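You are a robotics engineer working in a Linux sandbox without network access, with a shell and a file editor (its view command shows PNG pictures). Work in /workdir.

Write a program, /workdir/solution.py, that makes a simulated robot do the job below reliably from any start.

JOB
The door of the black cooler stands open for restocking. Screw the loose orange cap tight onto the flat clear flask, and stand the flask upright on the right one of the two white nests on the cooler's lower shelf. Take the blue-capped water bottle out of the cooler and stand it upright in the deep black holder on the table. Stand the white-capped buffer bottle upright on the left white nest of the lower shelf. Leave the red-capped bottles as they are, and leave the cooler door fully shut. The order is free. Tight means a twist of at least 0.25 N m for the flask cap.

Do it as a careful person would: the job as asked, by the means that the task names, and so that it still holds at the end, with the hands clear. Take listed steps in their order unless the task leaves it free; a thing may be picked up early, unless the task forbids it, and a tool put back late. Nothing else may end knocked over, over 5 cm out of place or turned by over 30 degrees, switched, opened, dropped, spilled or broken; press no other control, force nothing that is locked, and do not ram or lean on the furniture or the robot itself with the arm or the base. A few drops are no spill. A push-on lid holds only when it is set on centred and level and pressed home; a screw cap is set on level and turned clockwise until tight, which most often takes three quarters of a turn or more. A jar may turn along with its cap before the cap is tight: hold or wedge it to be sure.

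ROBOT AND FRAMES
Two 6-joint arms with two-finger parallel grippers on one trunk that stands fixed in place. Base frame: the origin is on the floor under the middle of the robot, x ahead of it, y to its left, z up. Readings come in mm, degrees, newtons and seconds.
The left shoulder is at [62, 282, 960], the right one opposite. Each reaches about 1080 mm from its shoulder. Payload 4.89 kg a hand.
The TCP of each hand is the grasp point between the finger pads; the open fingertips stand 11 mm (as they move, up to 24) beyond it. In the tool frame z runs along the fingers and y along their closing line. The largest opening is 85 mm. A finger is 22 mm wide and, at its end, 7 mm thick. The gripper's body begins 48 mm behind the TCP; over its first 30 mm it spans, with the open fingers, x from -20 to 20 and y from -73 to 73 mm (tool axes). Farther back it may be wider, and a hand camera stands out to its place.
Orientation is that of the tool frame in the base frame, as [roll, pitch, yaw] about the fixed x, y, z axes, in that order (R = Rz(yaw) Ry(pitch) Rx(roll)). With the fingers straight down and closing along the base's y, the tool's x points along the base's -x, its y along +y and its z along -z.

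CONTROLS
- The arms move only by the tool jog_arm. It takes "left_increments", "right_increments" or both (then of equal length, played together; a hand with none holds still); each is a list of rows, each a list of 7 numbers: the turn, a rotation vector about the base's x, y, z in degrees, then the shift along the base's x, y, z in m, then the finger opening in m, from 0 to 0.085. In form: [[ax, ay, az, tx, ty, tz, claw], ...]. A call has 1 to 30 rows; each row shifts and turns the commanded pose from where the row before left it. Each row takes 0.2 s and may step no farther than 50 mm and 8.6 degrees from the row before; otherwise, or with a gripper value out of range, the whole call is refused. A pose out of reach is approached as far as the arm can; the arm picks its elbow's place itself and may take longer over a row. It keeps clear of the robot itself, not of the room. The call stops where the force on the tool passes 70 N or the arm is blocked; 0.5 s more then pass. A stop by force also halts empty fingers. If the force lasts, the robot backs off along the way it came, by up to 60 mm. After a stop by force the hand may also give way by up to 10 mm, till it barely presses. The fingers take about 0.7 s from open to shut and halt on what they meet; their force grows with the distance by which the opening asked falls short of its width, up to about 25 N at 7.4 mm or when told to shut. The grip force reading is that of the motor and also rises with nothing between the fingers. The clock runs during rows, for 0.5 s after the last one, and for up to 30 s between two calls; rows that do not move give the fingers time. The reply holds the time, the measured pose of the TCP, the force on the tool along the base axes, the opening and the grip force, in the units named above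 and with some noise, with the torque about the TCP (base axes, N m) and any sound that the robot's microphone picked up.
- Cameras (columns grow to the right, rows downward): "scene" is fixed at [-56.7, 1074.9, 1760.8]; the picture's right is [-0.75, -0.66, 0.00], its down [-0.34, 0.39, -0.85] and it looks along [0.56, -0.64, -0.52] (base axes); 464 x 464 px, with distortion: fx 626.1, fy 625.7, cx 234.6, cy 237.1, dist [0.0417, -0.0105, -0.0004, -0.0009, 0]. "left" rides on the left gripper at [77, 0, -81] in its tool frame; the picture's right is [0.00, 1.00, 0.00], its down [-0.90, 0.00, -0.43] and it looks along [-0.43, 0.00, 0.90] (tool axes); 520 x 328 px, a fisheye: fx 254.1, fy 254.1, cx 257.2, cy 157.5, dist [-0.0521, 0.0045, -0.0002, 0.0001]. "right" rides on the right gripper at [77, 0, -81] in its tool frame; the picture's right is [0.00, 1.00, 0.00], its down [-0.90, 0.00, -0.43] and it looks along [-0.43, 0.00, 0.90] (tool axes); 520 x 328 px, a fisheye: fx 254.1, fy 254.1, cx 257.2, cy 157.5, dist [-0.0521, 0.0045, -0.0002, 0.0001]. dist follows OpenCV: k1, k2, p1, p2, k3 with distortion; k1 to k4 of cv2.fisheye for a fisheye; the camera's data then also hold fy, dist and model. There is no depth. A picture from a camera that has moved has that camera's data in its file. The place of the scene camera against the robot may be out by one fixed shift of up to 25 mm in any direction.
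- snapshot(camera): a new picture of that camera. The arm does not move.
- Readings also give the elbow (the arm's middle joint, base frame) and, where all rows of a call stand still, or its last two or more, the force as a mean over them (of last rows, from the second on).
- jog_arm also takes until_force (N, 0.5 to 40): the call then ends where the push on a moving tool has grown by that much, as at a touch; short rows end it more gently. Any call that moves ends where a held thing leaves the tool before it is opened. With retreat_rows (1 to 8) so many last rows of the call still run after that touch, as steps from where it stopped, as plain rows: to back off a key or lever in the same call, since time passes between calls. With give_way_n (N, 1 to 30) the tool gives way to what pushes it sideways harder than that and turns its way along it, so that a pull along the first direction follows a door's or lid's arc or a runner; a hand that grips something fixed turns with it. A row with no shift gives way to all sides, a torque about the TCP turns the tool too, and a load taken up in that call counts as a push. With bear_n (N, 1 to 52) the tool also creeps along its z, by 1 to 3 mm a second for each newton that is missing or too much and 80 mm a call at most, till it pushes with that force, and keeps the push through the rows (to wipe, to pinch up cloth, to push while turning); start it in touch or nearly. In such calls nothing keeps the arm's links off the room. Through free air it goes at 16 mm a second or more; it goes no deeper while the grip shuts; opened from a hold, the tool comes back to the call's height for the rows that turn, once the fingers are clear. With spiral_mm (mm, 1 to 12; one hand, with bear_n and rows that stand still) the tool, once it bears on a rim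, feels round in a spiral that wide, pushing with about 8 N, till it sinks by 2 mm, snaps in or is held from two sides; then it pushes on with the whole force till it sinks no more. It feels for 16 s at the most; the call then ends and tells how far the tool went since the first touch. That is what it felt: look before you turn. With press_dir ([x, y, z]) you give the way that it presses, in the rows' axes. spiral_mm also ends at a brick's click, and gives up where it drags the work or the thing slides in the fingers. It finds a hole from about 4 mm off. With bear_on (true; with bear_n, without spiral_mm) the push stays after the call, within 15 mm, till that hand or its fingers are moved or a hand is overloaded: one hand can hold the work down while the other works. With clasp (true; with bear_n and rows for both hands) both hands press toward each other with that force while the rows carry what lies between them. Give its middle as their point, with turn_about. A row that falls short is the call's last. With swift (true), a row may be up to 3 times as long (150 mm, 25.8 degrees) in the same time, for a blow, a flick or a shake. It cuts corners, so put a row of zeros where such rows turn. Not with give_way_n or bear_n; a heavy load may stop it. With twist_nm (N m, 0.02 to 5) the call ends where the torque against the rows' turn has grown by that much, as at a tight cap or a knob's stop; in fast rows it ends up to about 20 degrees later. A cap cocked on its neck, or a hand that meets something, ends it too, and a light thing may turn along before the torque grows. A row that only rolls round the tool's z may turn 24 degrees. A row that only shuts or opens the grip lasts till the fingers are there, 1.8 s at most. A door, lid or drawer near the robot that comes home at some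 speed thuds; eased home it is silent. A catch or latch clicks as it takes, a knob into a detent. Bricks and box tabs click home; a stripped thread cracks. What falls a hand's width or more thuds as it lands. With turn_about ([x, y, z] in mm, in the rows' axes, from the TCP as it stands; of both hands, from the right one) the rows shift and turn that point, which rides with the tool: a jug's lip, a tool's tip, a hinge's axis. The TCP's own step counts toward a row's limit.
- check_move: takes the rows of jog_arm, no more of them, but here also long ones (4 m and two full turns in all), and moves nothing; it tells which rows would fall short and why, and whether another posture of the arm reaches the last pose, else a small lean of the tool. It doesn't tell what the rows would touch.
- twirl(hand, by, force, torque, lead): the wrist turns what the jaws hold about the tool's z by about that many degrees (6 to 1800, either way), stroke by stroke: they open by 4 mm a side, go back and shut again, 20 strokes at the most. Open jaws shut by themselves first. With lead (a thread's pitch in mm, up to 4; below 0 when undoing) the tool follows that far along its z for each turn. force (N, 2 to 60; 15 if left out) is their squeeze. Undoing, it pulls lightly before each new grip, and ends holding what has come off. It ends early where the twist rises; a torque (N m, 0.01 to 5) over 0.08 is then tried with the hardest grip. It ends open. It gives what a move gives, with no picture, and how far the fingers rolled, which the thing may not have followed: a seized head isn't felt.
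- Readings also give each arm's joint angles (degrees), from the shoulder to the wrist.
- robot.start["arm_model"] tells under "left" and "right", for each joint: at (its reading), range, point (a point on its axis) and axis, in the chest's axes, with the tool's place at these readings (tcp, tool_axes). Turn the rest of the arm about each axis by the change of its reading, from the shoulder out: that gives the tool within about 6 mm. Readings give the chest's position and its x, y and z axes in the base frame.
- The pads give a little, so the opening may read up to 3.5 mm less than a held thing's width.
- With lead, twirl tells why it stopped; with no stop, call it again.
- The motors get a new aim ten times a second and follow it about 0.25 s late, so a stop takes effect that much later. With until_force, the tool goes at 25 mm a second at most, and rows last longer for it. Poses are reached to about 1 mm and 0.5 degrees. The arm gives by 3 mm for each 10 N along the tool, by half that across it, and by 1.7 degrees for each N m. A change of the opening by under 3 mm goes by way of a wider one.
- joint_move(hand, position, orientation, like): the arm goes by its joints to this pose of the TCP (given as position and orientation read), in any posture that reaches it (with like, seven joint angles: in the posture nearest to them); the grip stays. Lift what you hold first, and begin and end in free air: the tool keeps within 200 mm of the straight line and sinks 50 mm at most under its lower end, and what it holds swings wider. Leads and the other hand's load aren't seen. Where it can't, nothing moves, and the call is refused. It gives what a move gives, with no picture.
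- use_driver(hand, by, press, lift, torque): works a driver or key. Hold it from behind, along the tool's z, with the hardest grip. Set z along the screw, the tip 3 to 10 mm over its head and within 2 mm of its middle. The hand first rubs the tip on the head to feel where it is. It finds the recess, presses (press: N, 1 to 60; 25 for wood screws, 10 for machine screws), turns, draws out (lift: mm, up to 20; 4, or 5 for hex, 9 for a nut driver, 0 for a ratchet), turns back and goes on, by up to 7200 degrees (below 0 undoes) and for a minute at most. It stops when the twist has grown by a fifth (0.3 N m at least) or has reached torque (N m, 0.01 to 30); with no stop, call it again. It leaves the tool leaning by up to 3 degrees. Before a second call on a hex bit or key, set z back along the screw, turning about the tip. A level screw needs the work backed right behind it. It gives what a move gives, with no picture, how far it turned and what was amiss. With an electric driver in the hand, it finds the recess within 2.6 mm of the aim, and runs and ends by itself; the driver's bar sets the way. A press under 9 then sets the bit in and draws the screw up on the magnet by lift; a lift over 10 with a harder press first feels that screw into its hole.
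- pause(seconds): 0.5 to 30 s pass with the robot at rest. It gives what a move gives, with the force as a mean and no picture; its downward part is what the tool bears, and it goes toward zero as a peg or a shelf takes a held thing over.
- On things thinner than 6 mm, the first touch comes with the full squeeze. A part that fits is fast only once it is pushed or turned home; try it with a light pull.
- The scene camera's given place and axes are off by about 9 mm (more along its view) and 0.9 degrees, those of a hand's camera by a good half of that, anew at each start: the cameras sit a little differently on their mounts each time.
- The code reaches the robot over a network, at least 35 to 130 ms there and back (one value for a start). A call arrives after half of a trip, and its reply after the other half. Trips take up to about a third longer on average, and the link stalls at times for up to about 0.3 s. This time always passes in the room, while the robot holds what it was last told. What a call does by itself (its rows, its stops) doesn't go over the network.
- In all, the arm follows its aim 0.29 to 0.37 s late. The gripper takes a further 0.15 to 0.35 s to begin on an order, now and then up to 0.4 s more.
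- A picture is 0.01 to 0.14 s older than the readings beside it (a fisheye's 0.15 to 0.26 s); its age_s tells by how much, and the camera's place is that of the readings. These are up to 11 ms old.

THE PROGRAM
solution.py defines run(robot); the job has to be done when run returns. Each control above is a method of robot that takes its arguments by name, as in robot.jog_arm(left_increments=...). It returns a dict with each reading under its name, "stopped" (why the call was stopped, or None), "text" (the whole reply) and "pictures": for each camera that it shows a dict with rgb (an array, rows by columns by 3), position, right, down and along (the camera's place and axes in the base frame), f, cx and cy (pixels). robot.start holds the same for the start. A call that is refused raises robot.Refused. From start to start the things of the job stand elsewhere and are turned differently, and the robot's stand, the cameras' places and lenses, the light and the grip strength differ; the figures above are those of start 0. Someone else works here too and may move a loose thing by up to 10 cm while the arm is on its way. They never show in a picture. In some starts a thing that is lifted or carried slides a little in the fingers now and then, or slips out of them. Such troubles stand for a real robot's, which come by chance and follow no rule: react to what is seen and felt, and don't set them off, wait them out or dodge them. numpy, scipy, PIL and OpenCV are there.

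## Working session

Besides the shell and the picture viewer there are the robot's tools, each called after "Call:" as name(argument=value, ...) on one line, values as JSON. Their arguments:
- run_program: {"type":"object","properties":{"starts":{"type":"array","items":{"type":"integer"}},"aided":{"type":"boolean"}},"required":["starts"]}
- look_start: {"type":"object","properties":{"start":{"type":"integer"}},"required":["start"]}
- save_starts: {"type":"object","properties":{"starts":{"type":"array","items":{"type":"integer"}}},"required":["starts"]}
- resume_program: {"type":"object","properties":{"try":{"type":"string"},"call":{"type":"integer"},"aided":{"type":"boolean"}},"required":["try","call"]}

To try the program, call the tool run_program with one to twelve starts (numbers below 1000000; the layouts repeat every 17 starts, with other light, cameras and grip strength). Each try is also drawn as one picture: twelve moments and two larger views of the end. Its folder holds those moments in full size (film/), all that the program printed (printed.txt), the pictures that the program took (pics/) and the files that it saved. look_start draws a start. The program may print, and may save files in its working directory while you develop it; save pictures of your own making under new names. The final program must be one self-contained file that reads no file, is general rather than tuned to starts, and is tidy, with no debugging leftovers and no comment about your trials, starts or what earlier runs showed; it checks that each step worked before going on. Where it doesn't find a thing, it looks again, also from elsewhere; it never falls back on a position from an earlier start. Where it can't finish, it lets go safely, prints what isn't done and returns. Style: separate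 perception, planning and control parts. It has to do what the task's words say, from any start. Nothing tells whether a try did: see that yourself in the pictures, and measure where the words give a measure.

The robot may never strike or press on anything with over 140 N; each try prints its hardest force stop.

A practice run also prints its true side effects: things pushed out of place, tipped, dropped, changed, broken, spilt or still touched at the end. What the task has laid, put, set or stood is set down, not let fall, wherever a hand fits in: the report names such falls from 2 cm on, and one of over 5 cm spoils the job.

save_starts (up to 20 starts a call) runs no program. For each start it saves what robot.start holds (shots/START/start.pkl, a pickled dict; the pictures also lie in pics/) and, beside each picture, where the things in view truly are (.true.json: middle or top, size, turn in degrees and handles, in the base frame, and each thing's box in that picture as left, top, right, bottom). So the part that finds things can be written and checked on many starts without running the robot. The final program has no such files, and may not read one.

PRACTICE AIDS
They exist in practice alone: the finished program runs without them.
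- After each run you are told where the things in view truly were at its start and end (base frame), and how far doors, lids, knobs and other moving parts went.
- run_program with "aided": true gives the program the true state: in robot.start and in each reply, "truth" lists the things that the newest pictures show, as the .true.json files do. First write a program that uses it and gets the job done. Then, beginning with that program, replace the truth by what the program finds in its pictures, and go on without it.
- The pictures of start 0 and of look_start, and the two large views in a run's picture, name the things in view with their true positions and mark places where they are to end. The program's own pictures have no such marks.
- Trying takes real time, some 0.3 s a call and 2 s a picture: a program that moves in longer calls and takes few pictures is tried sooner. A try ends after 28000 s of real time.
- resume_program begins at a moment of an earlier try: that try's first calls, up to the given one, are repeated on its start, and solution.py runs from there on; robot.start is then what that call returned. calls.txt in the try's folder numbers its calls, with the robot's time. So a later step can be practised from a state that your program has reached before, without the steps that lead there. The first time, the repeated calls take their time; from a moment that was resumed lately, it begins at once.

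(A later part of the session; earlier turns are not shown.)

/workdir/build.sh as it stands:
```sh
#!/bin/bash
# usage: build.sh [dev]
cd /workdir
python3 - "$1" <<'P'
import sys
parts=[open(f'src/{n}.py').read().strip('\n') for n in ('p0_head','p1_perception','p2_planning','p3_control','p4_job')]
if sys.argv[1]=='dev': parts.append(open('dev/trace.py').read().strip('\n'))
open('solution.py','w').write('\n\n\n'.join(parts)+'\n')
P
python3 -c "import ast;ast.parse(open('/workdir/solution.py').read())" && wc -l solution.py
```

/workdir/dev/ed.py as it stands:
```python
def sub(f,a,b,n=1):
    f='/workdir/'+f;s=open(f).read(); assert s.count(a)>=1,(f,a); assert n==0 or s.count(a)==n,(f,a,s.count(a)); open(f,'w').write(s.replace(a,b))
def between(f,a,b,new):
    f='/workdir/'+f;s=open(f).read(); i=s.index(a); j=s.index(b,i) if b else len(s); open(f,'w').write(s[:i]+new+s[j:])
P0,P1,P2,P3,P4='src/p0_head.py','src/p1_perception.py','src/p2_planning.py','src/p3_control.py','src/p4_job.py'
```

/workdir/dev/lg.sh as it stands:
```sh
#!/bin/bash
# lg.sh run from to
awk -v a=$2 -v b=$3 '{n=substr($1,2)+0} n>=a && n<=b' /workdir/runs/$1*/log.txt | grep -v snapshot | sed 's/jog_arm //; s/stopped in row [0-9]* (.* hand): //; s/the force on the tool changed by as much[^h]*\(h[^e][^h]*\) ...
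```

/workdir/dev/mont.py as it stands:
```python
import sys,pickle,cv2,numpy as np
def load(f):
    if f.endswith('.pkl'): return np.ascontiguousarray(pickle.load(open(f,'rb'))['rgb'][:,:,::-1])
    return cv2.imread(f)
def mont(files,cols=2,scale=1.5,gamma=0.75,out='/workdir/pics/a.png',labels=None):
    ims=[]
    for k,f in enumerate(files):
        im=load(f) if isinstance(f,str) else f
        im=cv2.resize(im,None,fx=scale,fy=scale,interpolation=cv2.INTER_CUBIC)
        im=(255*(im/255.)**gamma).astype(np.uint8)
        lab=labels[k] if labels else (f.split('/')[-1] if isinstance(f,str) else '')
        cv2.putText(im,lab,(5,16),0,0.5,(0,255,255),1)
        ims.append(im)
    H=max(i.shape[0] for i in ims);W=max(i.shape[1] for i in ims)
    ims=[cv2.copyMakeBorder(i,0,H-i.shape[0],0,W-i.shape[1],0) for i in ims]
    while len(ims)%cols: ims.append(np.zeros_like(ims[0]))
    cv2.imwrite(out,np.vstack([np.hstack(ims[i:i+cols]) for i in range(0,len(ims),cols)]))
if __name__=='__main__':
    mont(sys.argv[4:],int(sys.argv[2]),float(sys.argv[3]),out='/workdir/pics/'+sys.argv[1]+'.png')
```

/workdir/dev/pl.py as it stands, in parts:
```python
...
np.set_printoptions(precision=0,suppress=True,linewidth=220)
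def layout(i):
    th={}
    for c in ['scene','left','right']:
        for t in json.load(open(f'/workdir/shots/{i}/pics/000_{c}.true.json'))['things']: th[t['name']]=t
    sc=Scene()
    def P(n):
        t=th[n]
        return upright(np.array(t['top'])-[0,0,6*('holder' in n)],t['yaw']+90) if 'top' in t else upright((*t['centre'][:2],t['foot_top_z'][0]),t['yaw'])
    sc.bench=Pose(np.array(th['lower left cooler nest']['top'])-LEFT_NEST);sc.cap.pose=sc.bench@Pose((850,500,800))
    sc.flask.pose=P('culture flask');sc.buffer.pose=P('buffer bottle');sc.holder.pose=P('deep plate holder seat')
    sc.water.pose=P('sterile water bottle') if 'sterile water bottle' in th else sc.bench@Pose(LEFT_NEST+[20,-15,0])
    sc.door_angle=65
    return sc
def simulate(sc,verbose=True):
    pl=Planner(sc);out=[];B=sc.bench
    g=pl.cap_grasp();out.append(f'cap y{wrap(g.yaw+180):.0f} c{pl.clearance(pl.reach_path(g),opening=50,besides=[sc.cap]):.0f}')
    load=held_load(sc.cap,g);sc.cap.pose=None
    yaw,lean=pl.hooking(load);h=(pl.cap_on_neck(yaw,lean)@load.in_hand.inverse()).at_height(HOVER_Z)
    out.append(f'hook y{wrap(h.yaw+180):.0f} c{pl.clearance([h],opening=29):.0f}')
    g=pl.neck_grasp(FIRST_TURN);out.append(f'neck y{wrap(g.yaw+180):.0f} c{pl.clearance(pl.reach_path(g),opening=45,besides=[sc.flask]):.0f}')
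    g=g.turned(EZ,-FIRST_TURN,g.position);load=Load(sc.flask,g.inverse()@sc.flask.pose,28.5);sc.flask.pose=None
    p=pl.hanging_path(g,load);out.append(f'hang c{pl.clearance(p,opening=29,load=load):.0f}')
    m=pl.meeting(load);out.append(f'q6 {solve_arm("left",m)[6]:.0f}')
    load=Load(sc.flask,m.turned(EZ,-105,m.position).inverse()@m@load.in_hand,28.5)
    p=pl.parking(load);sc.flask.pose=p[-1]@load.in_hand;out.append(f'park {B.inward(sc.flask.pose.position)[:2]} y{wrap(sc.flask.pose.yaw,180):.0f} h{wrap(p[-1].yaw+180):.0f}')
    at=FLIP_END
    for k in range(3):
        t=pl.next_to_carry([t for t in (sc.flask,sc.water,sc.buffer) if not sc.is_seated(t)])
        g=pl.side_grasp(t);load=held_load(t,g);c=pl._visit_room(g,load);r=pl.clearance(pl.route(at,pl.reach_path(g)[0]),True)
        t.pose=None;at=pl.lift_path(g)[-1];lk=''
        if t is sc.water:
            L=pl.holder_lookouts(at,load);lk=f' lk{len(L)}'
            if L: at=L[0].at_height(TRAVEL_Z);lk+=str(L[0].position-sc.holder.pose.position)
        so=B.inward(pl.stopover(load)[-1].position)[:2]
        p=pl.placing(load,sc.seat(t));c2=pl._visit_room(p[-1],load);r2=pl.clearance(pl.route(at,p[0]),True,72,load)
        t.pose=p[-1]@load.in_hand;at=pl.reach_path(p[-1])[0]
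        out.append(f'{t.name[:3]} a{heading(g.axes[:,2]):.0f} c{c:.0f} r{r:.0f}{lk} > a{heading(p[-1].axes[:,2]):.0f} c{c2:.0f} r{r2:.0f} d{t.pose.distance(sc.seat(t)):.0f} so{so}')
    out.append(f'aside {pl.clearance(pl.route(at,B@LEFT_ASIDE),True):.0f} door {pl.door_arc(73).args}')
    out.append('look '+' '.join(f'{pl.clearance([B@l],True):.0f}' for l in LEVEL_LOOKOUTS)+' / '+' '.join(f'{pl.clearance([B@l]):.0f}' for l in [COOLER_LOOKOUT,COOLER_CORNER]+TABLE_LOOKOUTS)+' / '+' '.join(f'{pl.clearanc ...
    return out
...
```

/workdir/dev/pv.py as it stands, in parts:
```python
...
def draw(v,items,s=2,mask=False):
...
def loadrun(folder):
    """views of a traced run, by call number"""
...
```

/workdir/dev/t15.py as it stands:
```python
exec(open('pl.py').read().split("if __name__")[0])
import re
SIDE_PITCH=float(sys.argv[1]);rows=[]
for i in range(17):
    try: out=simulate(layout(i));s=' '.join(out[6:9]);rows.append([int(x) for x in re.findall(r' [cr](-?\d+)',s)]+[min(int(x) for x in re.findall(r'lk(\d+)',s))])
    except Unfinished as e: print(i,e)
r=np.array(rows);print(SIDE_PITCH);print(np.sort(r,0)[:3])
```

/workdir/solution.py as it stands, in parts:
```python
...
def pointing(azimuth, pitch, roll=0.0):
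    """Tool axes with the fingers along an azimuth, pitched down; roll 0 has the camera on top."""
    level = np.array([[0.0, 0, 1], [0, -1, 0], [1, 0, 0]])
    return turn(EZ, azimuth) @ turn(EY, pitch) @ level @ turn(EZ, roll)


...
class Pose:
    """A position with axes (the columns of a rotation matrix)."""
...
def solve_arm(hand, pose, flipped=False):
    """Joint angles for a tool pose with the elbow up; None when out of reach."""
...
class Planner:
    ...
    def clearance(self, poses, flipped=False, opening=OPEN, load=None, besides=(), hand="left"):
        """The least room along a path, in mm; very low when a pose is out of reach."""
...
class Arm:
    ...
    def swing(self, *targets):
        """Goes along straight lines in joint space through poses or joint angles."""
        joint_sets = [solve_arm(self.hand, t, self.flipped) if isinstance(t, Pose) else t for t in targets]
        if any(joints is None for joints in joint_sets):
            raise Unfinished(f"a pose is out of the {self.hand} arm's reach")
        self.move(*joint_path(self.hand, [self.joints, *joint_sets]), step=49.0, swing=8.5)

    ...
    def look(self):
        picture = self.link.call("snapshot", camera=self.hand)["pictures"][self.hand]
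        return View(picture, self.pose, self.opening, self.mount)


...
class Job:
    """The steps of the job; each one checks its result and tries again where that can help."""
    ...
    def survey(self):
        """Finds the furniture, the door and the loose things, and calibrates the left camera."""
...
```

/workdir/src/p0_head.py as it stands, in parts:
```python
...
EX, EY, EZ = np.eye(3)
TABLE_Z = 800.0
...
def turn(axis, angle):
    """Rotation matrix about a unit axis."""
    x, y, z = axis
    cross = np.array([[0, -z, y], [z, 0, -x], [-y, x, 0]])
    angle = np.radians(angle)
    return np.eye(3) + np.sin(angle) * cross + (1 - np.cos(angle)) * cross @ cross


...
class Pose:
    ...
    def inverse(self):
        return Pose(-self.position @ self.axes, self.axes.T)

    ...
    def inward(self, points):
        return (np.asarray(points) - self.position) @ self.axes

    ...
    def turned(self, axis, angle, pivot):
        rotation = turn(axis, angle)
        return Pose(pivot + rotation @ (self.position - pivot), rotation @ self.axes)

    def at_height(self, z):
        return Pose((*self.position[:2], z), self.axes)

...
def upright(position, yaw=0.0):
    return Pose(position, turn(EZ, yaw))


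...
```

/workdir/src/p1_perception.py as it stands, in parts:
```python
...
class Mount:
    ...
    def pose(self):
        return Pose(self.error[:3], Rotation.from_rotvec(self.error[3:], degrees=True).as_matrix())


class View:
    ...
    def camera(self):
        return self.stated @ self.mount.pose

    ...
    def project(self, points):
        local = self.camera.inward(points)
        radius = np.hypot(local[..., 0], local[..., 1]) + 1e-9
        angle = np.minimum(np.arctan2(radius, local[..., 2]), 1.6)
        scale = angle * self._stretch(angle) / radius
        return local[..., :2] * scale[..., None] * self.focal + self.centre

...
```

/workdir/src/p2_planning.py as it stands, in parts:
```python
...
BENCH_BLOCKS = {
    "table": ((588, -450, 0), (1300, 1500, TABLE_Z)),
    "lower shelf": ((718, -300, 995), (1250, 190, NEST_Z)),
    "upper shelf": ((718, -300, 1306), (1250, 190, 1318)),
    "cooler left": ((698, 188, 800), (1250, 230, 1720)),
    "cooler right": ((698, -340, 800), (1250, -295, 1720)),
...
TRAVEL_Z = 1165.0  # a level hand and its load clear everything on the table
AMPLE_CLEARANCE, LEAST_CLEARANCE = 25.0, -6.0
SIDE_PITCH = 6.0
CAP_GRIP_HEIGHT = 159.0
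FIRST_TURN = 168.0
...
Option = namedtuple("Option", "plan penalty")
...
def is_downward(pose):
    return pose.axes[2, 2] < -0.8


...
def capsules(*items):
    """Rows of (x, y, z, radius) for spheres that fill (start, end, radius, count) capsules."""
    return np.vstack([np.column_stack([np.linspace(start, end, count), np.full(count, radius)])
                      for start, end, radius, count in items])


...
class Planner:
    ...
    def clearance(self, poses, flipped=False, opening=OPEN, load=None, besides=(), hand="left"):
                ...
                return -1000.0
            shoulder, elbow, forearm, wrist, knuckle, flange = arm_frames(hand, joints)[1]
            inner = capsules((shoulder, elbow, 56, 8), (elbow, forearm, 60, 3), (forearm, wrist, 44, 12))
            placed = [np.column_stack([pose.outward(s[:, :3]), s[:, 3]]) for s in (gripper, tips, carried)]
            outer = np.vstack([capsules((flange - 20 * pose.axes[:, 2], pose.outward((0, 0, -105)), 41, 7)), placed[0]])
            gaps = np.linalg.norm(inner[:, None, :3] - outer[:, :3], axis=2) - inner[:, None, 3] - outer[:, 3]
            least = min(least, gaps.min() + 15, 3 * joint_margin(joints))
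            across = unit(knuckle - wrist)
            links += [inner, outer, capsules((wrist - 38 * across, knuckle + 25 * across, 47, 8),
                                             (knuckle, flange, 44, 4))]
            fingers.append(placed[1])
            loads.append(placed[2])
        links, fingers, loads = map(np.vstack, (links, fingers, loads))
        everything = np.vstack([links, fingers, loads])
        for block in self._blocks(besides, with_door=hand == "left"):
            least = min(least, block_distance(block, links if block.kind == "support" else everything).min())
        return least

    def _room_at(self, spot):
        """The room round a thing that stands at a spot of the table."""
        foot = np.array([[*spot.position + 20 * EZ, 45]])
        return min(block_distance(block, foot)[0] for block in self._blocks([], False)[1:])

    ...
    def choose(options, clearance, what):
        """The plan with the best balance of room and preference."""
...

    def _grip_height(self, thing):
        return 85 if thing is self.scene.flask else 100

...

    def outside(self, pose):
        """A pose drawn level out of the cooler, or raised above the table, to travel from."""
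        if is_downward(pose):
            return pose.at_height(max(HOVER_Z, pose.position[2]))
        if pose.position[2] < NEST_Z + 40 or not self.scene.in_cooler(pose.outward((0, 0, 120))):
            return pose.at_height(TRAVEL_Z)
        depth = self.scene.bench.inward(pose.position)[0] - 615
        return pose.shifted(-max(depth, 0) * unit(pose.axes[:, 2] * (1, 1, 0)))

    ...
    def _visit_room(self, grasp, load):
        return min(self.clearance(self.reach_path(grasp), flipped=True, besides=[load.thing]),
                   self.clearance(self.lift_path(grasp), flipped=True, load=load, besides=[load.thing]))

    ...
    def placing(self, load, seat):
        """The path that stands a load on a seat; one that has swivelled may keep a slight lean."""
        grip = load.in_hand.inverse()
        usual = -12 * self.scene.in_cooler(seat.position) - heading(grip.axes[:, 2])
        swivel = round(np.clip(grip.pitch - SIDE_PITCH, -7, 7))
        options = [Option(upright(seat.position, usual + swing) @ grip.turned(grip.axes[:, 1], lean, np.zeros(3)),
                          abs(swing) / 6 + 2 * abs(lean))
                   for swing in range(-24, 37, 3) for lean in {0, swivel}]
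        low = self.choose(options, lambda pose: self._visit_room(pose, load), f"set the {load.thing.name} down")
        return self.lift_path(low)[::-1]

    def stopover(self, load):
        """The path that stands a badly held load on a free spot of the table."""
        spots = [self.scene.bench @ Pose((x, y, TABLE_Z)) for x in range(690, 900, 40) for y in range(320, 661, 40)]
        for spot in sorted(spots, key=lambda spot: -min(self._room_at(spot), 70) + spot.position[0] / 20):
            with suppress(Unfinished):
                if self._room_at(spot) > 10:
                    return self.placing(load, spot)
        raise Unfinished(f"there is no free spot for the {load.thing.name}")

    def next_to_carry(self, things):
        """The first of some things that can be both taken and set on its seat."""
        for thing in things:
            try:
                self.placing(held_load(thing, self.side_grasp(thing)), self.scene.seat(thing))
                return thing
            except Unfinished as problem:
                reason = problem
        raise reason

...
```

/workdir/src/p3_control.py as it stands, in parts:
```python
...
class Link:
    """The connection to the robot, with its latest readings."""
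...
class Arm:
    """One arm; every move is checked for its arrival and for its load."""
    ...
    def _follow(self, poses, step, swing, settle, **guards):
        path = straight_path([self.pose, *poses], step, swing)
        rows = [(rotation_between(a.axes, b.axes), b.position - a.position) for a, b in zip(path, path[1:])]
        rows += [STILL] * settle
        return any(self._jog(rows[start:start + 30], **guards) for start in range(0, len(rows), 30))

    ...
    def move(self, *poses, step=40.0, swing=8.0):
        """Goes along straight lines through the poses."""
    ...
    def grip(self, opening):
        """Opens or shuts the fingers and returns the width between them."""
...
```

View /workdir/pics/a.png

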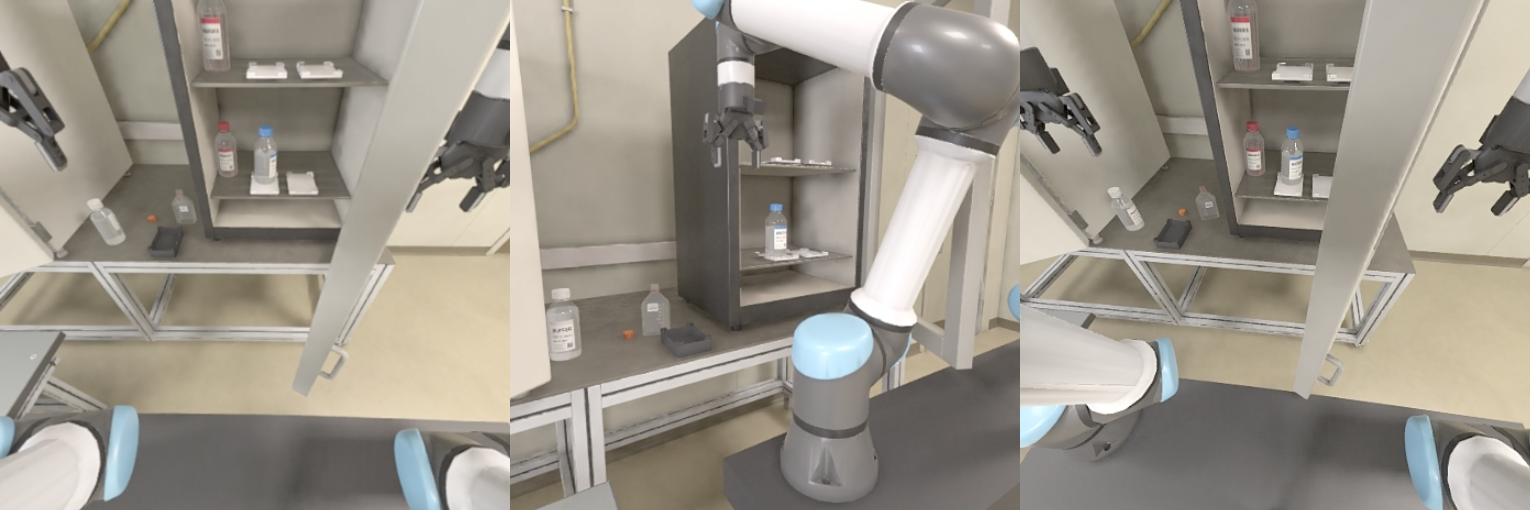

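```bash
cd /workdir; ./build.sh dev; cat >> solution.py <<'E'

def _run(robot):
    job = Job(robot); left = job.left
    job.survey()
    for p in (Pose((480,430,1250),pointing(60,45,180)),Pose((420,470,1330),pointing(55,40,180)),Pose((330,560,1300),pointing(45,45,180)),Pose((560,480,1300),pointing(95,45,180))):
        j=solve_arm("left",p); print(j, job.planner.clearance([p]))
        if j is not None and job.planner.clearance([p])>30:
            left.swing(p); left.look()
E
```

```text
1669 solution.py
```

Call:
run_program(starts=[28], aided=true)

```text
start 28: the program ran to its end; ended at 39 s after 19 calls; force stops 0; side effects: none; picture: runs/023_start28/film.png
truly, at the start (base frame, mm): culture flask middle [818.0, 361.0, 878.0], turned -9.0 degrees; lower right cooler nest top [800.0, -135.0, 1015.0], turned -90.0 degrees; sterile water bottle middle [777.0, -11.0, 1103.0], turned -90.0 degrees; deep plate holder seat top [690.0, 448.0, 806.0], turned -90.0 degrees; buffer bottle middle [777.0, 617.0, 888.0], turned -92.0 degrees; cooler door middle [408.0, -206.0, 1289.0], turned to 65.0 degrees (shut 0.0, open 120.0)
truly, at the end (base frame, mm): culture flask middle [818.0, 361.0, 878.0], turned -9.0 degrees; sterile water bottle middle [777.0, -11.0, 1103.0], turned -90.0 degrees; deep plate holder seat top [690.0, 448.0, 806.0], turned -90.0 degrees; buffer bottle middle [777.0, 617.0, 888.0], turned -92.0 degrees; cooler door middle [408.0, -206.0, 1289.0], turned to 65.0 degrees (shut 0.0, open 120.0); bottle cap middle [777.0, 617.0, 969.0], turned -92.0 degrees
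truly, parts that move: cooler door turns from 0 (shut) to 120 (open) degrees: 65 at the start, 65 to 65 on the way, 65 at the end
[  0.7 -20.    0.  107.4 113.5 128.1  51.6] 71.5418534557758
[ -7.5 -31.    0.  106.4 114.3 124.4  35.1] 75.42021113114424
[-70.4 -54.4   0.  114.3 102.   72.3 -18.6] 2.174396485689158
[ -2.6   3.8   0.   72.8  74.2 135.   93.3] 64.55058436138728
calls 19 t 38.9 cpu 9
```

```bash
cd /workdir/dev; cat > t18.py <<'E'
from pv import *
exec(open('/workdir/src/p2_planning.py').read())
def boxlines(lo,hi):
    c=np.array([[x,y,z] for x in (lo[0],hi[0]) for y in (lo[1],hi[1]) for z in (lo[2],hi[2])],float)
    return [np.linspace(c[i],c[j],60) for i in range(8) for j in range(i) if (np.abs(c[i]-c[j])>0).sum()==1]
V,sc=loadrun('023_start28');ims=[]
for n in list(V)[-3:]:
    v=V[n];im=draw(v,[],s=1.5)
    for k in ('incubator','incubator door'):
        for L in boxlines(*BENCH_BLOCKS[k]):
            for p in L[v.camera.inward(L)[:,2]>0]: cv2.circle(im,tuple(int(x) for x in v.project(p)*1.5),1,(0,0,255),-1)
    cv2.circle(im,tuple(int(x) for x in v.project(np.array([500.,710,1320]))*1.5),4,(0,255,0),-1)
    ims.append(im)
ims.append(ims[0]*0)
cv2.imwrite('/workdir/pics/a.png',np.vstack([np.hstack(ims[i:i+2]) for i in range(0,len(ims),2)]))
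E
python3 t18.py
```

```text
(no output)
```

View /workdir/pics/a.png

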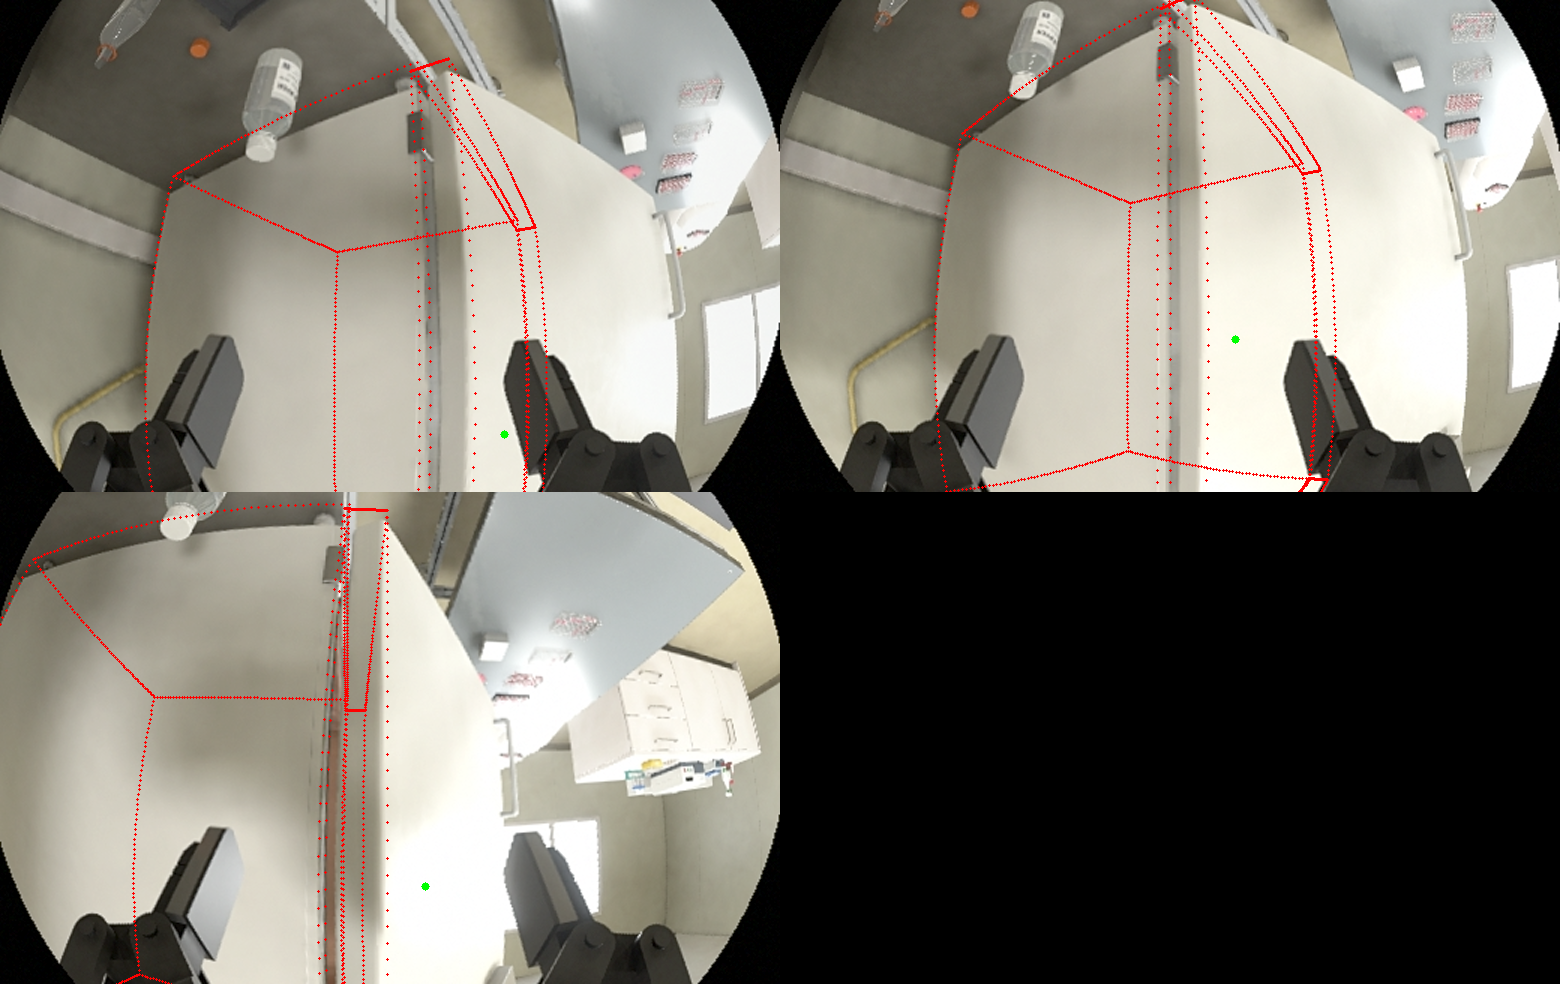

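```bash
cd /workdir; cat runs/023_start28/pics/000_scene.json | cut -c1-400; echo; cat src/p0_head.py src/p1_perception.py src/p2_planning.py src/p3_control.py > solution.py; cat >> solution.py <<'E'

def run(robot):
    np.set_printoptions(precision=1, suppress=True)
    link = Link(robot); left = Arm(link, "left"); left.asked_opening = 0
    p = left.pose
    for z in (1080, 1110, 1130, 1140, 1150, 1165, 1180):
        try: left._follow([p.at_height(z)], 30, 8, 2)
        except Unfinished as e: print(link.readings["text"][:300]); break
        print(z, left.pose.position, left.joints, link.readings["left_elbow"])
E
```

```text
{"position": [137.5, 613.5, 1872.8], "right": [-0.6725, -0.7401, 0.0], "down": [-0.5563, 0.5055, -0.6596], "along": [0.4882, -0.4435, -0.7517], "f": 408.0, "cx": 234.6, "cy": 237.1, "fy": 407.7, "dist": [0.0417, -0.0105, -0.0004, -0.0009, 0], "model": "radial", "age_s": 0.062}
```

Call:
resume_program(try="022_start28", call=154, aided=true)

```text
start 28: the program ran to its end; ended at 344 s after 7 calls; force stops 0; side effects: stock is still touched; picture: runs/024_start28/film.png
truly, at the start (base frame, mm): culture flask middle [818.0, 361.0, 878.0], turned -9.0 degrees; lower right cooler nest top [800.0, -135.0, 1015.0], turned -90.0 degrees; sterile water bottle middle [777.0, -11.0, 1103.0], turned -90.0 degrees; deep plate holder seat top [690.0, 448.0, 806.0], turned -90.0 degrees; buffer bottle middle [777.0, 617.0, 888.0], turned -92.0 degrees; cooler door middle [408.0, -206.0, 1289.0], turned to 65.0 degrees (shut 0.0, open 120.0)
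truly, at the end (base frame, mm): culture flask middle [799.0, -137.0, 1093.0], turned 172.0 degrees; lower right cooler nest top [800.0, -135.0, 1015.0], turned -90.0 degrees; sterile water bottle middle [692.0, 452.0, 894.0], turned -78.0 degrees; buffer bottle middle [776.0, 617.0, 1167.0], turned -91.0 degrees; lower left cooler nest top [800.0, 0.0, 1015.0], turned -90.0 degrees; cooler door middle [408.0, -206.0, 1289.0], turned to 65.0 degrees (shut 0.0, open 120.0); bottle cap middle [776.0, 617.0, 1249.0], turned -91.0 degrees; bottle cap middle [692.0, 452.0, 975.0], turned -78.0 degrees; deep plate holder middle [690.0, 448.0, 821.0], turned -90.0 degrees
truly, parts that move: cooler door turns from 0 (shut) to 120 (open) degrees: 65 at the start, 65 to 65 on the way, 65 at the end
1080 [ 775.   616.5 1079.7] [-31.1  18.5   0.   95.3  17.4 -73.8  -1.9] [180.3, 482.5, 1363.2]
1110 [ 774.   616.3 1110.5] [-31.2  16.8   0.   92.7  13.2 -73.8  -2. ] [170.3, 475.9, 1366.9]
1130 [ 774.9  615.5 1130.2] [-31.   16.1   0.   90.7  10.4 -73.9  -1.9] [167.3, 475.7, 1368.1]
1140 [ 774.   616.4 1139.9] [-31.2  15.6   0.   89.8   9.1 -73.8  -2. ] [161.3, 471.8, 1368.6]
1150 [ 775.2  615.7 1150. ] [-31.   15.4   0.   88.5   7.6 -73.9  -1.9] [160.1, 472.9, 1369.2]
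1165 [ 773.9  615.8 1164.3] [-31.1  14.8   0.   87.1   5.6 -73.8  -1.9] [154.2, 469.1, 1370.1]
1180 [ 773.4  616.4 1179.5] [-31.2  14.4   0.   85.4   3.5 -73.7  -2. ] [155.6, 470.8, 1372.0]
```

```bash
cd /workdir; cat src/p0_head.py src/p1_perception.py src/p2_planning.py src/p3_control.py > solution.py; cat >> solution.py <<'E'

def run(robot):
    np.set_printoptions(precision=1, suppress=True)
    link = Link(robot); left = Arm(link, "left"); left.asked_opening = 0
    p = left.pose
    for z in (1165, 960, 1165, 960, 1165, 960, 1165):
        try: left._follow([p.at_height(z)], 30, 8, 2)
        except Unfinished as e: print(link.readings["text"][:600])
        print(z, left.pose.position, left.joints, link.readings["t"])
E
```

```text
(no output)
```

Call:
resume_program(try="022_start28", call=154, aided=true)

```text
start 28: the program ran to its end; ended at 351 s after 7 calls; force stops 0; side effects: stock is still touched; picture: runs/025_start28/film.png
truly, at the start (base frame, mm): culture flask middle [818.0, 361.0, 878.0], turned -9.0 degrees; lower right cooler nest top [800.0, -135.0, 1015.0], turned -90.0 degrees; sterile water bottle middle [777.0, -11.0, 1103.0], turned -90.0 degrees; deep plate holder seat top [690.0, 448.0, 806.0], turned -90.0 degrees; buffer bottle middle [777.0, 617.0, 888.0], turned -92.0 degrees; cooler door middle [408.0, -206.0, 1289.0], turned to 65.0 degrees (shut 0.0, open 120.0)
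truly, at the end (base frame, mm): culture flask middle [799.0, -137.0, 1093.0], turned 172.0 degrees; lower right cooler nest top [800.0, -135.0, 1015.0], turned -90.0 degrees; sterile water bottle middle [692.0, 452.0, 894.0], turned -78.0 degrees; buffer bottle middle [777.0, 617.0, 1155.0], turned -91.0 degrees; lower left cooler nest top [800.0, 0.0, 1015.0], turned -90.0 degrees; cooler door middle [408.0, -206.0, 1289.0], turned to 65.0 degrees (shut 0.0, open 120.0); bottle cap middle [777.0, 616.0, 1236.0], turned -91.0 degrees; bottle cap middle [692.0, 452.0, 975.0], turned -78.0 degrees; deep plate holder middle [690.0, 448.0, 821.0], turned -90.0 degrees
truly, parts that move: cooler door turns from 0 (shut) to 120 (open) degrees: 65 at the start, 65 to 65 on the way, 65 at the end
t: 336.4
left_position: [776.4, 617.0, 1130.6]
left_orientation: [-178.5, -83.9, 13.3]
left_ft_force: [-0.1, 0.4, -5.6]
left_ft_torque: [0.01, 0.0, 0.0]
left_width: 71.1
left_finger_force: 42.3
left_joint angles: [-31.1, 16.3, 0.0, 90.3, 10.2, -73.8, -2.0]
left_elbow: [164.5, 476.6, 1368.7]
right_position: [-120.0, -437.3, 1200.3]
right_orientation: [-179.9, 0.2, -42.3]
right_ft_force: [-0.2, 0.5, -0.3]
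right_ft_torque: [0.02, -0.02, 0.0]
right_width: 74.9
right_finger_force: 0.0
right_joint angles: [138.1, -48.1, 0.0, 107.7, 59.8, 90.1, 0.4]
right_elbow: [288.5, -637.3, 1242.8]
left joints al
1165 [ 776.4  617.  1130.6] [-31.1  16.3   0.   90.3  10.2 -73.8  -2. ] 336.4
960 [774.7 616.1 959. ] [-31.1  27.2   0.  103.2  34.  -73.8  -2. ] 338.6
1165 [ 774.5  616.5 1164.4] [-31.2  14.9   0.   87.    5.6 -73.8  -2. ] 341.1
960 [775.5 614.4 961.2] [-30.9  27.    0.  103.   33.7 -74.   -1.9] 343.6
1165 [ 773.4  616.7 1165.5] [-31.   14.8   0.   87.    5.3 -74.5  -1.9] 346.1
960 [776.1 615.6 957. ] [-31.   27.5   0.  102.9  33.8 -73.9  -2. ] 348.6
1165 [ 774.1  615.8 1167.3] [-31.1  14.7   0.   86.9   5.4 -73.8  -2.2] 351.1
```

```bash
cd /workdir; sed -i 's/except Unfinished as e: print(link.readings\["text"\]\[:600\])/except Unfinished as e: print(e, link.readings["text"][600:])/; s/for z in (1165, 960, 1165, 960, 1165, 960, 1165):/print(robot.start["t"])\n    for z in (1165, 960, 1165):/' solution.py; tail -12 solution.py; tail -9 runs/025_start28/calls.txt
```

```text
def run(robot):
    np.set_printoptions(precision=1, suppress=True)
    link = Link(robot); left = Arm(link, "left"); left.asked_opening = 0
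    p = left.pose
    print(robot.start["t"])
    for z in (1165, 960, 1165):
        try: left._follow([p.at_height(z)], 30, 8, 2)
        except Unfinished as e: print(e, link.readings["text"][600:])
        print(z, left.pose.position, left.joints, link.readings["t"])
153 336.2 s jog_arm
154 334.1 s snapshot
155 336.4 s jog_arm
156 338.6 s jog_arm
157 341.1 s jog_arm
158 343.6 s jog_arm
159 346.1 s jog_arm
160 348.6 s jog_arm
161 351.1 s jog_arm
```

Call:
resume_program(try="022_start28", call=154, aided=true)

```text
start 28: the program ran to its end; ended at 342 s after 3 calls; force stops 0; side effects: stock is still touched; picture: runs/026_start28/film.png
truly, at the start (base frame, mm): culture flask middle [818.0, 361.0, 878.0], turned -9.0 degrees; lower right cooler nest top [800.0, -135.0, 1015.0], turned -90.0 degrees; sterile water bottle middle [777.0, -11.0, 1103.0], turned -90.0 degrees; deep plate holder seat top [690.0, 448.0, 806.0], turned -90.0 degrees; buffer bottle middle [777.0, 617.0, 888.0], turned -92.0 degrees; cooler door middle [408.0, -206.0, 1289.0], turned to 65.0 degrees (shut 0.0, open 120.0)
truly, at the end (base frame, mm): culture flask middle [799.0, -137.0, 1093.0], turned 172.0 degrees; lower right cooler nest top [800.0, -135.0, 1015.0], turned -90.0 degrees; sterile water bottle middle [692.0, 452.0, 894.0], turned -78.0 degrees; buffer bottle middle [777.0, 616.0, 1152.0], turned -91.0 degrees; lower left cooler nest top [800.0, 0.0, 1015.0], turned -90.0 degrees; cooler door middle [408.0, -206.0, 1289.0], turned to 65.0 degrees (shut 0.0, open 120.0); bottle cap middle [778.0, 616.0, 1234.0], turned -91.0 degrees; bottle cap middle [692.0, 452.0, 975.0], turned -78.0 degrees; deep plate holder middle [690.0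, 448.0, 821.0], turned -90.0 degrees
truly, parts that move: cooler door turns from 0 (shut) to 120 (open) degrees: 65 at the start, 65 to 65 on the way, 65 at the end
334.1
1165 [ 776.3  615.1 1165.9] [-30.9  15.1   0.   86.6   5.3 -74.   -1.9] 336.8
960 [772.6 617.3 958.5] [-31.3  27.1   0.  103.5  34.2 -73.6  -2. ] 339.3
1165 [ 774.9  615.6 1164.6] [-31.1  14.9   0.   87.    5.5 -73.9  -1.9] 341.8
```

```bash
cd /workdir; cat src/p0_head.py src/p1_perception.py src/p2_planning.py src/p3_control.py > solution.py; cat >> solution.py <<'E'

def run(robot):
    np.set_printoptions(precision=1, suppress=True)
    link = Link(robot); left = Arm(link, "left"); left.asked_opening = 0
    p = left.pose
    for k in range(80):
        z = (1165, 960)[k % 2]; t = link.readings["t"]
        try: left._follow([p.at_height(z)], 30, 8, 2)
        except Unfinished as e:
            print(k, z, str(e)[25:110], left.pose.position, left.joints, round(link.readings["t"] - t, 1)); left.move(p.at_height(z))
E
```

```text
(no output)
```

Call:
resume_program(try="022_start28", call=154, aided=true)

```text
start 28: the program crashed; ended at 514 s after 74 calls; force stops 0; side effects: incubator door is still touched; stock is still touched; picture: runs/027_start28/film.png
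truly, at the start (base frame, mm): culture flask middle [818.0, 361.0, 878.0], turned -9.0 degrees; lower right cooler nest top [800.0, -135.0, 1015.0], turned -90.0 degrees; sterile water bottle middle [777.0, -11.0, 1103.0], turned -90.0 degrees; deep plate holder seat top [690.0, 448.0, 806.0], turned -90.0 degrees; buffer bottle middle [777.0, 617.0, 888.0], turned -92.0 degrees; cooler door middle [408.0, -206.0, 1289.0], turned to 65.0 degrees (shut 0.0, open 120.0)
truly, at the end (base frame, mm): culture flask middle [799.0, -137.0, 1093.0], turned 172.0 degrees; lower right cooler nest top [800.0, -135.0, 1015.0], turned -90.0 degrees; sterile water bottle middle [692.0, 452.0, 894.0], turned -78.0 degrees; buffer bottle middle [779.0, 618.0, 1122.0], turned -91.0 degrees; lower left cooler nest top [800.0, 0.0, 1015.0], turned -90.0 degrees; cooler door middle [408.0, -206.0, 1289.0], turned to 65.0 degrees (shut 0.0, open 120.0); bottle cap middle [780.0, 618.0, 1203.0], turned -91.0 degrees; bottle cap middle [692.0, 452.0, 975.0], turned -78.0 degrees; deep plate holder middle [690.0, 448.0, 821.0], turned -90.0 degrees
truly, parts that move: cooler door turns from 0 (shut) to 120 (open) degrees: 65 at the start, 65 to 65 on the way, 65 at the end
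61 960 (stopped in row 4 (left hand): the arm was blocked; the commanded pose is now the mea [ 767.6  609.  1124. ] [-30.9  15.1   0.   92.8  11.5 -73.9  -1.8] 1.9
71 960 (stopped in row 3 (left hand): the arm was blocked; the commanded pose is now the mea [ 776.1  617.7 1144.4] [-31.2  15.8   0.   89.    8.5 -73.6  -2.1] 1.1
Traceback (most recent call last):
  File "solution.py", line 1192, in run
    try: left._follow([p.at_height(z)], 30, 8, 2)
         ~~~~~~~~~~~~^^^^^^^^^^^^^^^^^^^^^^^^^^^^
  File "solution.py", line 1131, in _follow
    return any(self._jog(rows[start:start + 30], **guards) for start in range(0, len(rows), 30))
  File "solution.py", line 1131, in <genexpr>
    return any(self._jog(rows[start:start + 30], **guards) for start in range(0, len(rows), 30))
               ~~~~~~~~~^^^^^^^^^^^^^^^^^^^^^^^^^^^^^^^^^^
  File "solution.py", line 1124, in _jog
    raise Unfinished(f"the {self.hand} arm was stopped ({stopped})")
<run_path>.Unfinished: the left arm was stopped (stopped in row 3 (left hand): the arm was blocked; the commanded pose is now the measured one)

During handling of the above exception, another exception occurred:

Traceback (most recent call last):
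  File "solution.py", line 1194, in run
    print(k, z, str(e)[25:110], left.pose.position, left.joints, round(link.readings["t"] - t, 1)); left.move(p.at_height(z))
                                                                                                    ~~~~~~~~~^^^^^^^^^^^^^^^^
  File "solution.py", line 1140, in move
    self._follow(poses, step, swing, settle=2)
    ~~~~~~~~~~~~^^^^^^^^^^^^^^^^^^^^^^^^^^^^^^
  File "solution.py", line 1131, in _follow
    return any(self._jog(rows[start:start + 30], **guards) for start in range(0, len(rows), 30))
  File "solution.py", line 1131, in <genexpr>
    return any(self._jog(rows[start:start + 30], **guards) for start in range(0, len(rows), 30))
               ~~~~~~~~~^^^^^^^^^^^^^^^^^^^^^^^^^^^^^^^^^^
  File "solution.py", line 1124, in _jog
    raise Unfinished(f"the {self.hand} arm was stopped ({stopped})")
<run_path>.Unfinished: the left arm was stopped (stopped in row 2 (left hand): the arm was blocked; the commanded pose is now the measured one)
```

```bash
cd /workdir/dev; grep -h "find black\|in_hand water" ../runs/022_start28/log.txt | cut -c1-130; ./lg.sh 022_start28 133 142 | grep -v find | cut -c1-120; python3 - <<'P'
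from ed import *
sub(P2,'''            links += [inner, outer, capsules((wrist - 38 * across, knuckle + 25 * across, 47, 8),
                                             (knuckle, flange, 44, 4))]''','''            links += [inner, outer, capsules((wrist - 25 * across, knuckle + 25 * across, 47, 8),
                                             (wrist, wrist, 66, 1), (knuckle, flange, 44, 4))]''')
sub(P2,'25.0, -6.0','25.0, -3.0')
sub(P2,'SIDE_PITCH = 6.0\n','FLASK_GRIP, BOTTLE_GRIP = (73.0, 10.0), (100.0, 6.0)  # height and pitch of the level hand\n')
between(P2,'    def _grip_height','    def outside','''    def _side_grip(self, thing):
        return FLASK_GRIP if thing is self.scene.flask else BOTTLE_GRIP

    def _side_pose(self, thing, pose, azimuth):
        height, pitch = self._side_grip(thing)
        return Pose(pose.position + height * EZ - 4 * turn(EZ, azimuth)[:, 0], pointing(azimuth, pitch))

    def holds_well(self, load):
        """Whether a load sits well enough in the hand to be carried on."""
        grip, (height, pitch) = load.in_hand.inverse(), self._side_grip(load.thing)
        return is_downward(grip) or (grip.position[2] < height + 18 and abs(grip.pitch - pitch) < 14)

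    def righting(self, hand, load):
        """The hand's pose turned about its grip so that a swivelled load hangs upright."""
        righted = hand.turned(hand.axes[:, 1], hand.pitch - load.in_hand.inverse().pitch, hand.position)
        return righted if hand.pitch < righted.pitch - 6 and self.clearance([righted], True) > 0 else hand

''')
sub(P2,'grip.pitch - SIDE_PITCH, -7, 7','grip.pitch - self._side_grip(load.thing)[1], -7, 7')
between(P2,'    def stopover','    def next_to_carry','''    def stopover(self, load):
        """The path that stands a badly held load on a free spot of the table."""
        options = [Option(self.scene.bench @ Pose((x, y, TABLE_Z)), np.hypot(x - 760, y - 460) / 30)
                   for x in range(680, 890, 40) for y in range(320, 661, 40)]

        def room(spot):
            free = self._room_at(spot) - 10
            with suppress(Unfinished):
                if free > 0:
                    return min(free, self._visit_room(self.placing(load, spot)[-1], load))
            return NO_WAY

        return self.placing(load, self.choose(options, room, f"stand the {load.thing.name} on the table"))

''')
sub(P2,'-1000.0','NO_WAY',0)
sub(P2,'AMPLE_CLEARANCE, LEAST_CLEARANCE = 25.0, -3.0','AMPLE_CLEARANCE, LEAST_CLEARANCE, NO_WAY = 25.0, -3.0, -1000.0')
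sub('dev/t15.py','SIDE_PITCH=float(sys.argv[1])','FLASK_GRIP,BOTTLE_GRIP=eval(sys.argv[1])')
sub('dev/t15.py','print(SIDE_PITCH)','print(sys.argv[1])')
sub('dev/pl.py',"so=B.inward(pl.stopover(load)[-1].position)[:2]","so=B.inward(pl.stopover(load)[-1].position)[:2] if STOP else ''")
sub('dev/pl.py',"def layout(i):","STOP=False\ndef layout(i):")
P
(python3 t15.py "(73,10),(100,6)" & python3 t15.py "(73,7),(96,4)"; wait)
```

```text
[13 23s]    find black holder True q 0.65 guesses 90 err [-0.2  1.6  0.  -0.7]
[25 51s]    find black holder True q 0.67 guesses 1 err [ 0.3  1.8  0.  -0.5]
[33 68s]    find black holder True q 0.67 guesses 1 err [ 0.9  2.1  0.  -0.2]
[35 69s]    find black holder True q 0.65 guesses 1 err [ 0.4  2.   0.  -0.2]
[130 288s]     in_hand water bottle change [0. 0. 0.] tilt 0.1 err [ 0.3  0.  -0.3] true tilt 0 yaw err 78.0
[134 295s]     in_hand water bottle change [0. 0. 0.] tilt 0.2 err [-0.4 -0.   0.3] true tilt 0 yaw err 78.8
[134 295s]    find black holder True q 0.71 guesses 1 err [1.  2.7 0.  0.2]
[137 301s]     in_hand water bottle change [0. 0. 0.] tilt 0.3 err [-0.2  0.   0.3] true tilt 0 yaw err 78.8
[139 310s]     in_hand water bottle change [0. 0. 0.] tilt 0.3 err [ 0.1 -0.4 -0.5] true tilt 0 yaw err 78.4
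[133 295s] _sight_holder l [502.3, 238.9, 949.4] w 72.2 F [0.8, -0.3, -4.9] T [0.01, -0.01, 0.0] 
[134 295s]     in_hand water bottle change [0. 0. 0.] tilt 0.2 err [-0.4 -0.   0.3] true tilt 0 yaw err 78.8
[135 300s] _travel l [684.3, 449.1, 1163.6] w 72.2 F [-0.9, -0.1, -4.4] T [0.0, 0.05, -0.01] 
[136 301s] _travel l [687.5, 450.2, 1166.4] w 72.2 F [-0.7, -0.4, -4.7] T [0.0, 0.01, -0.01] 
[137 301s]     in_hand water bottle change [0. 0. 0.] tilt 0.3 err [-0.2  0.   0.3] true tilt 0 yaw err 78.8
[138 310s] _set_down {'until_force': 6} l [686.7, 451.7, 965.6] w 71.5 F [0.3, 0.3, -4.7] T [0.04, 0.03, 0.04] 
[139 310s]     in_hand water bottle change [0. 0. 0.] tilt 0.3 err [ 0.1 -0.4 -0.5] true tilt 0 yaw err 78.4
[140 316s] _set_down {'until_force': 3} l [687.5, 451.3, 906.0] w 71.5 F [-0.1, 1.8, -3.7] T [0.04, 0.04, -0.01] TOUCH h
[141 317s] _release l [686.7, 451.9, 906.1] w 85.1 F [-0.4, -0.2, -0.2] T [0.04, 0.02, 0.04] 
[142 319s] _release l [582.2, 451.5, 916.9] w 85.1 F [0.5, 0.1, -0.9] T [-0.01, 0.01, 0.0] 
(73,10),(100,6)
[[ 8 25 13 17  6 17 32 54 12 34 26 12  7]
 [14 38 13 18 12 18 43 64 16 36 26 20 10]
 [15 38 17 19 23 39 43 71 17 39 27 22 11]]
(73,7),(96,4)
[[ 3 25 13 19 15 18 32 54 15 34 25 15  7]
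 [12 38 13 19 22 19 37 64 16 34 25 20 10]
 [13 38 21 21 24 40 37 71 17 39 25 25 11]]
```

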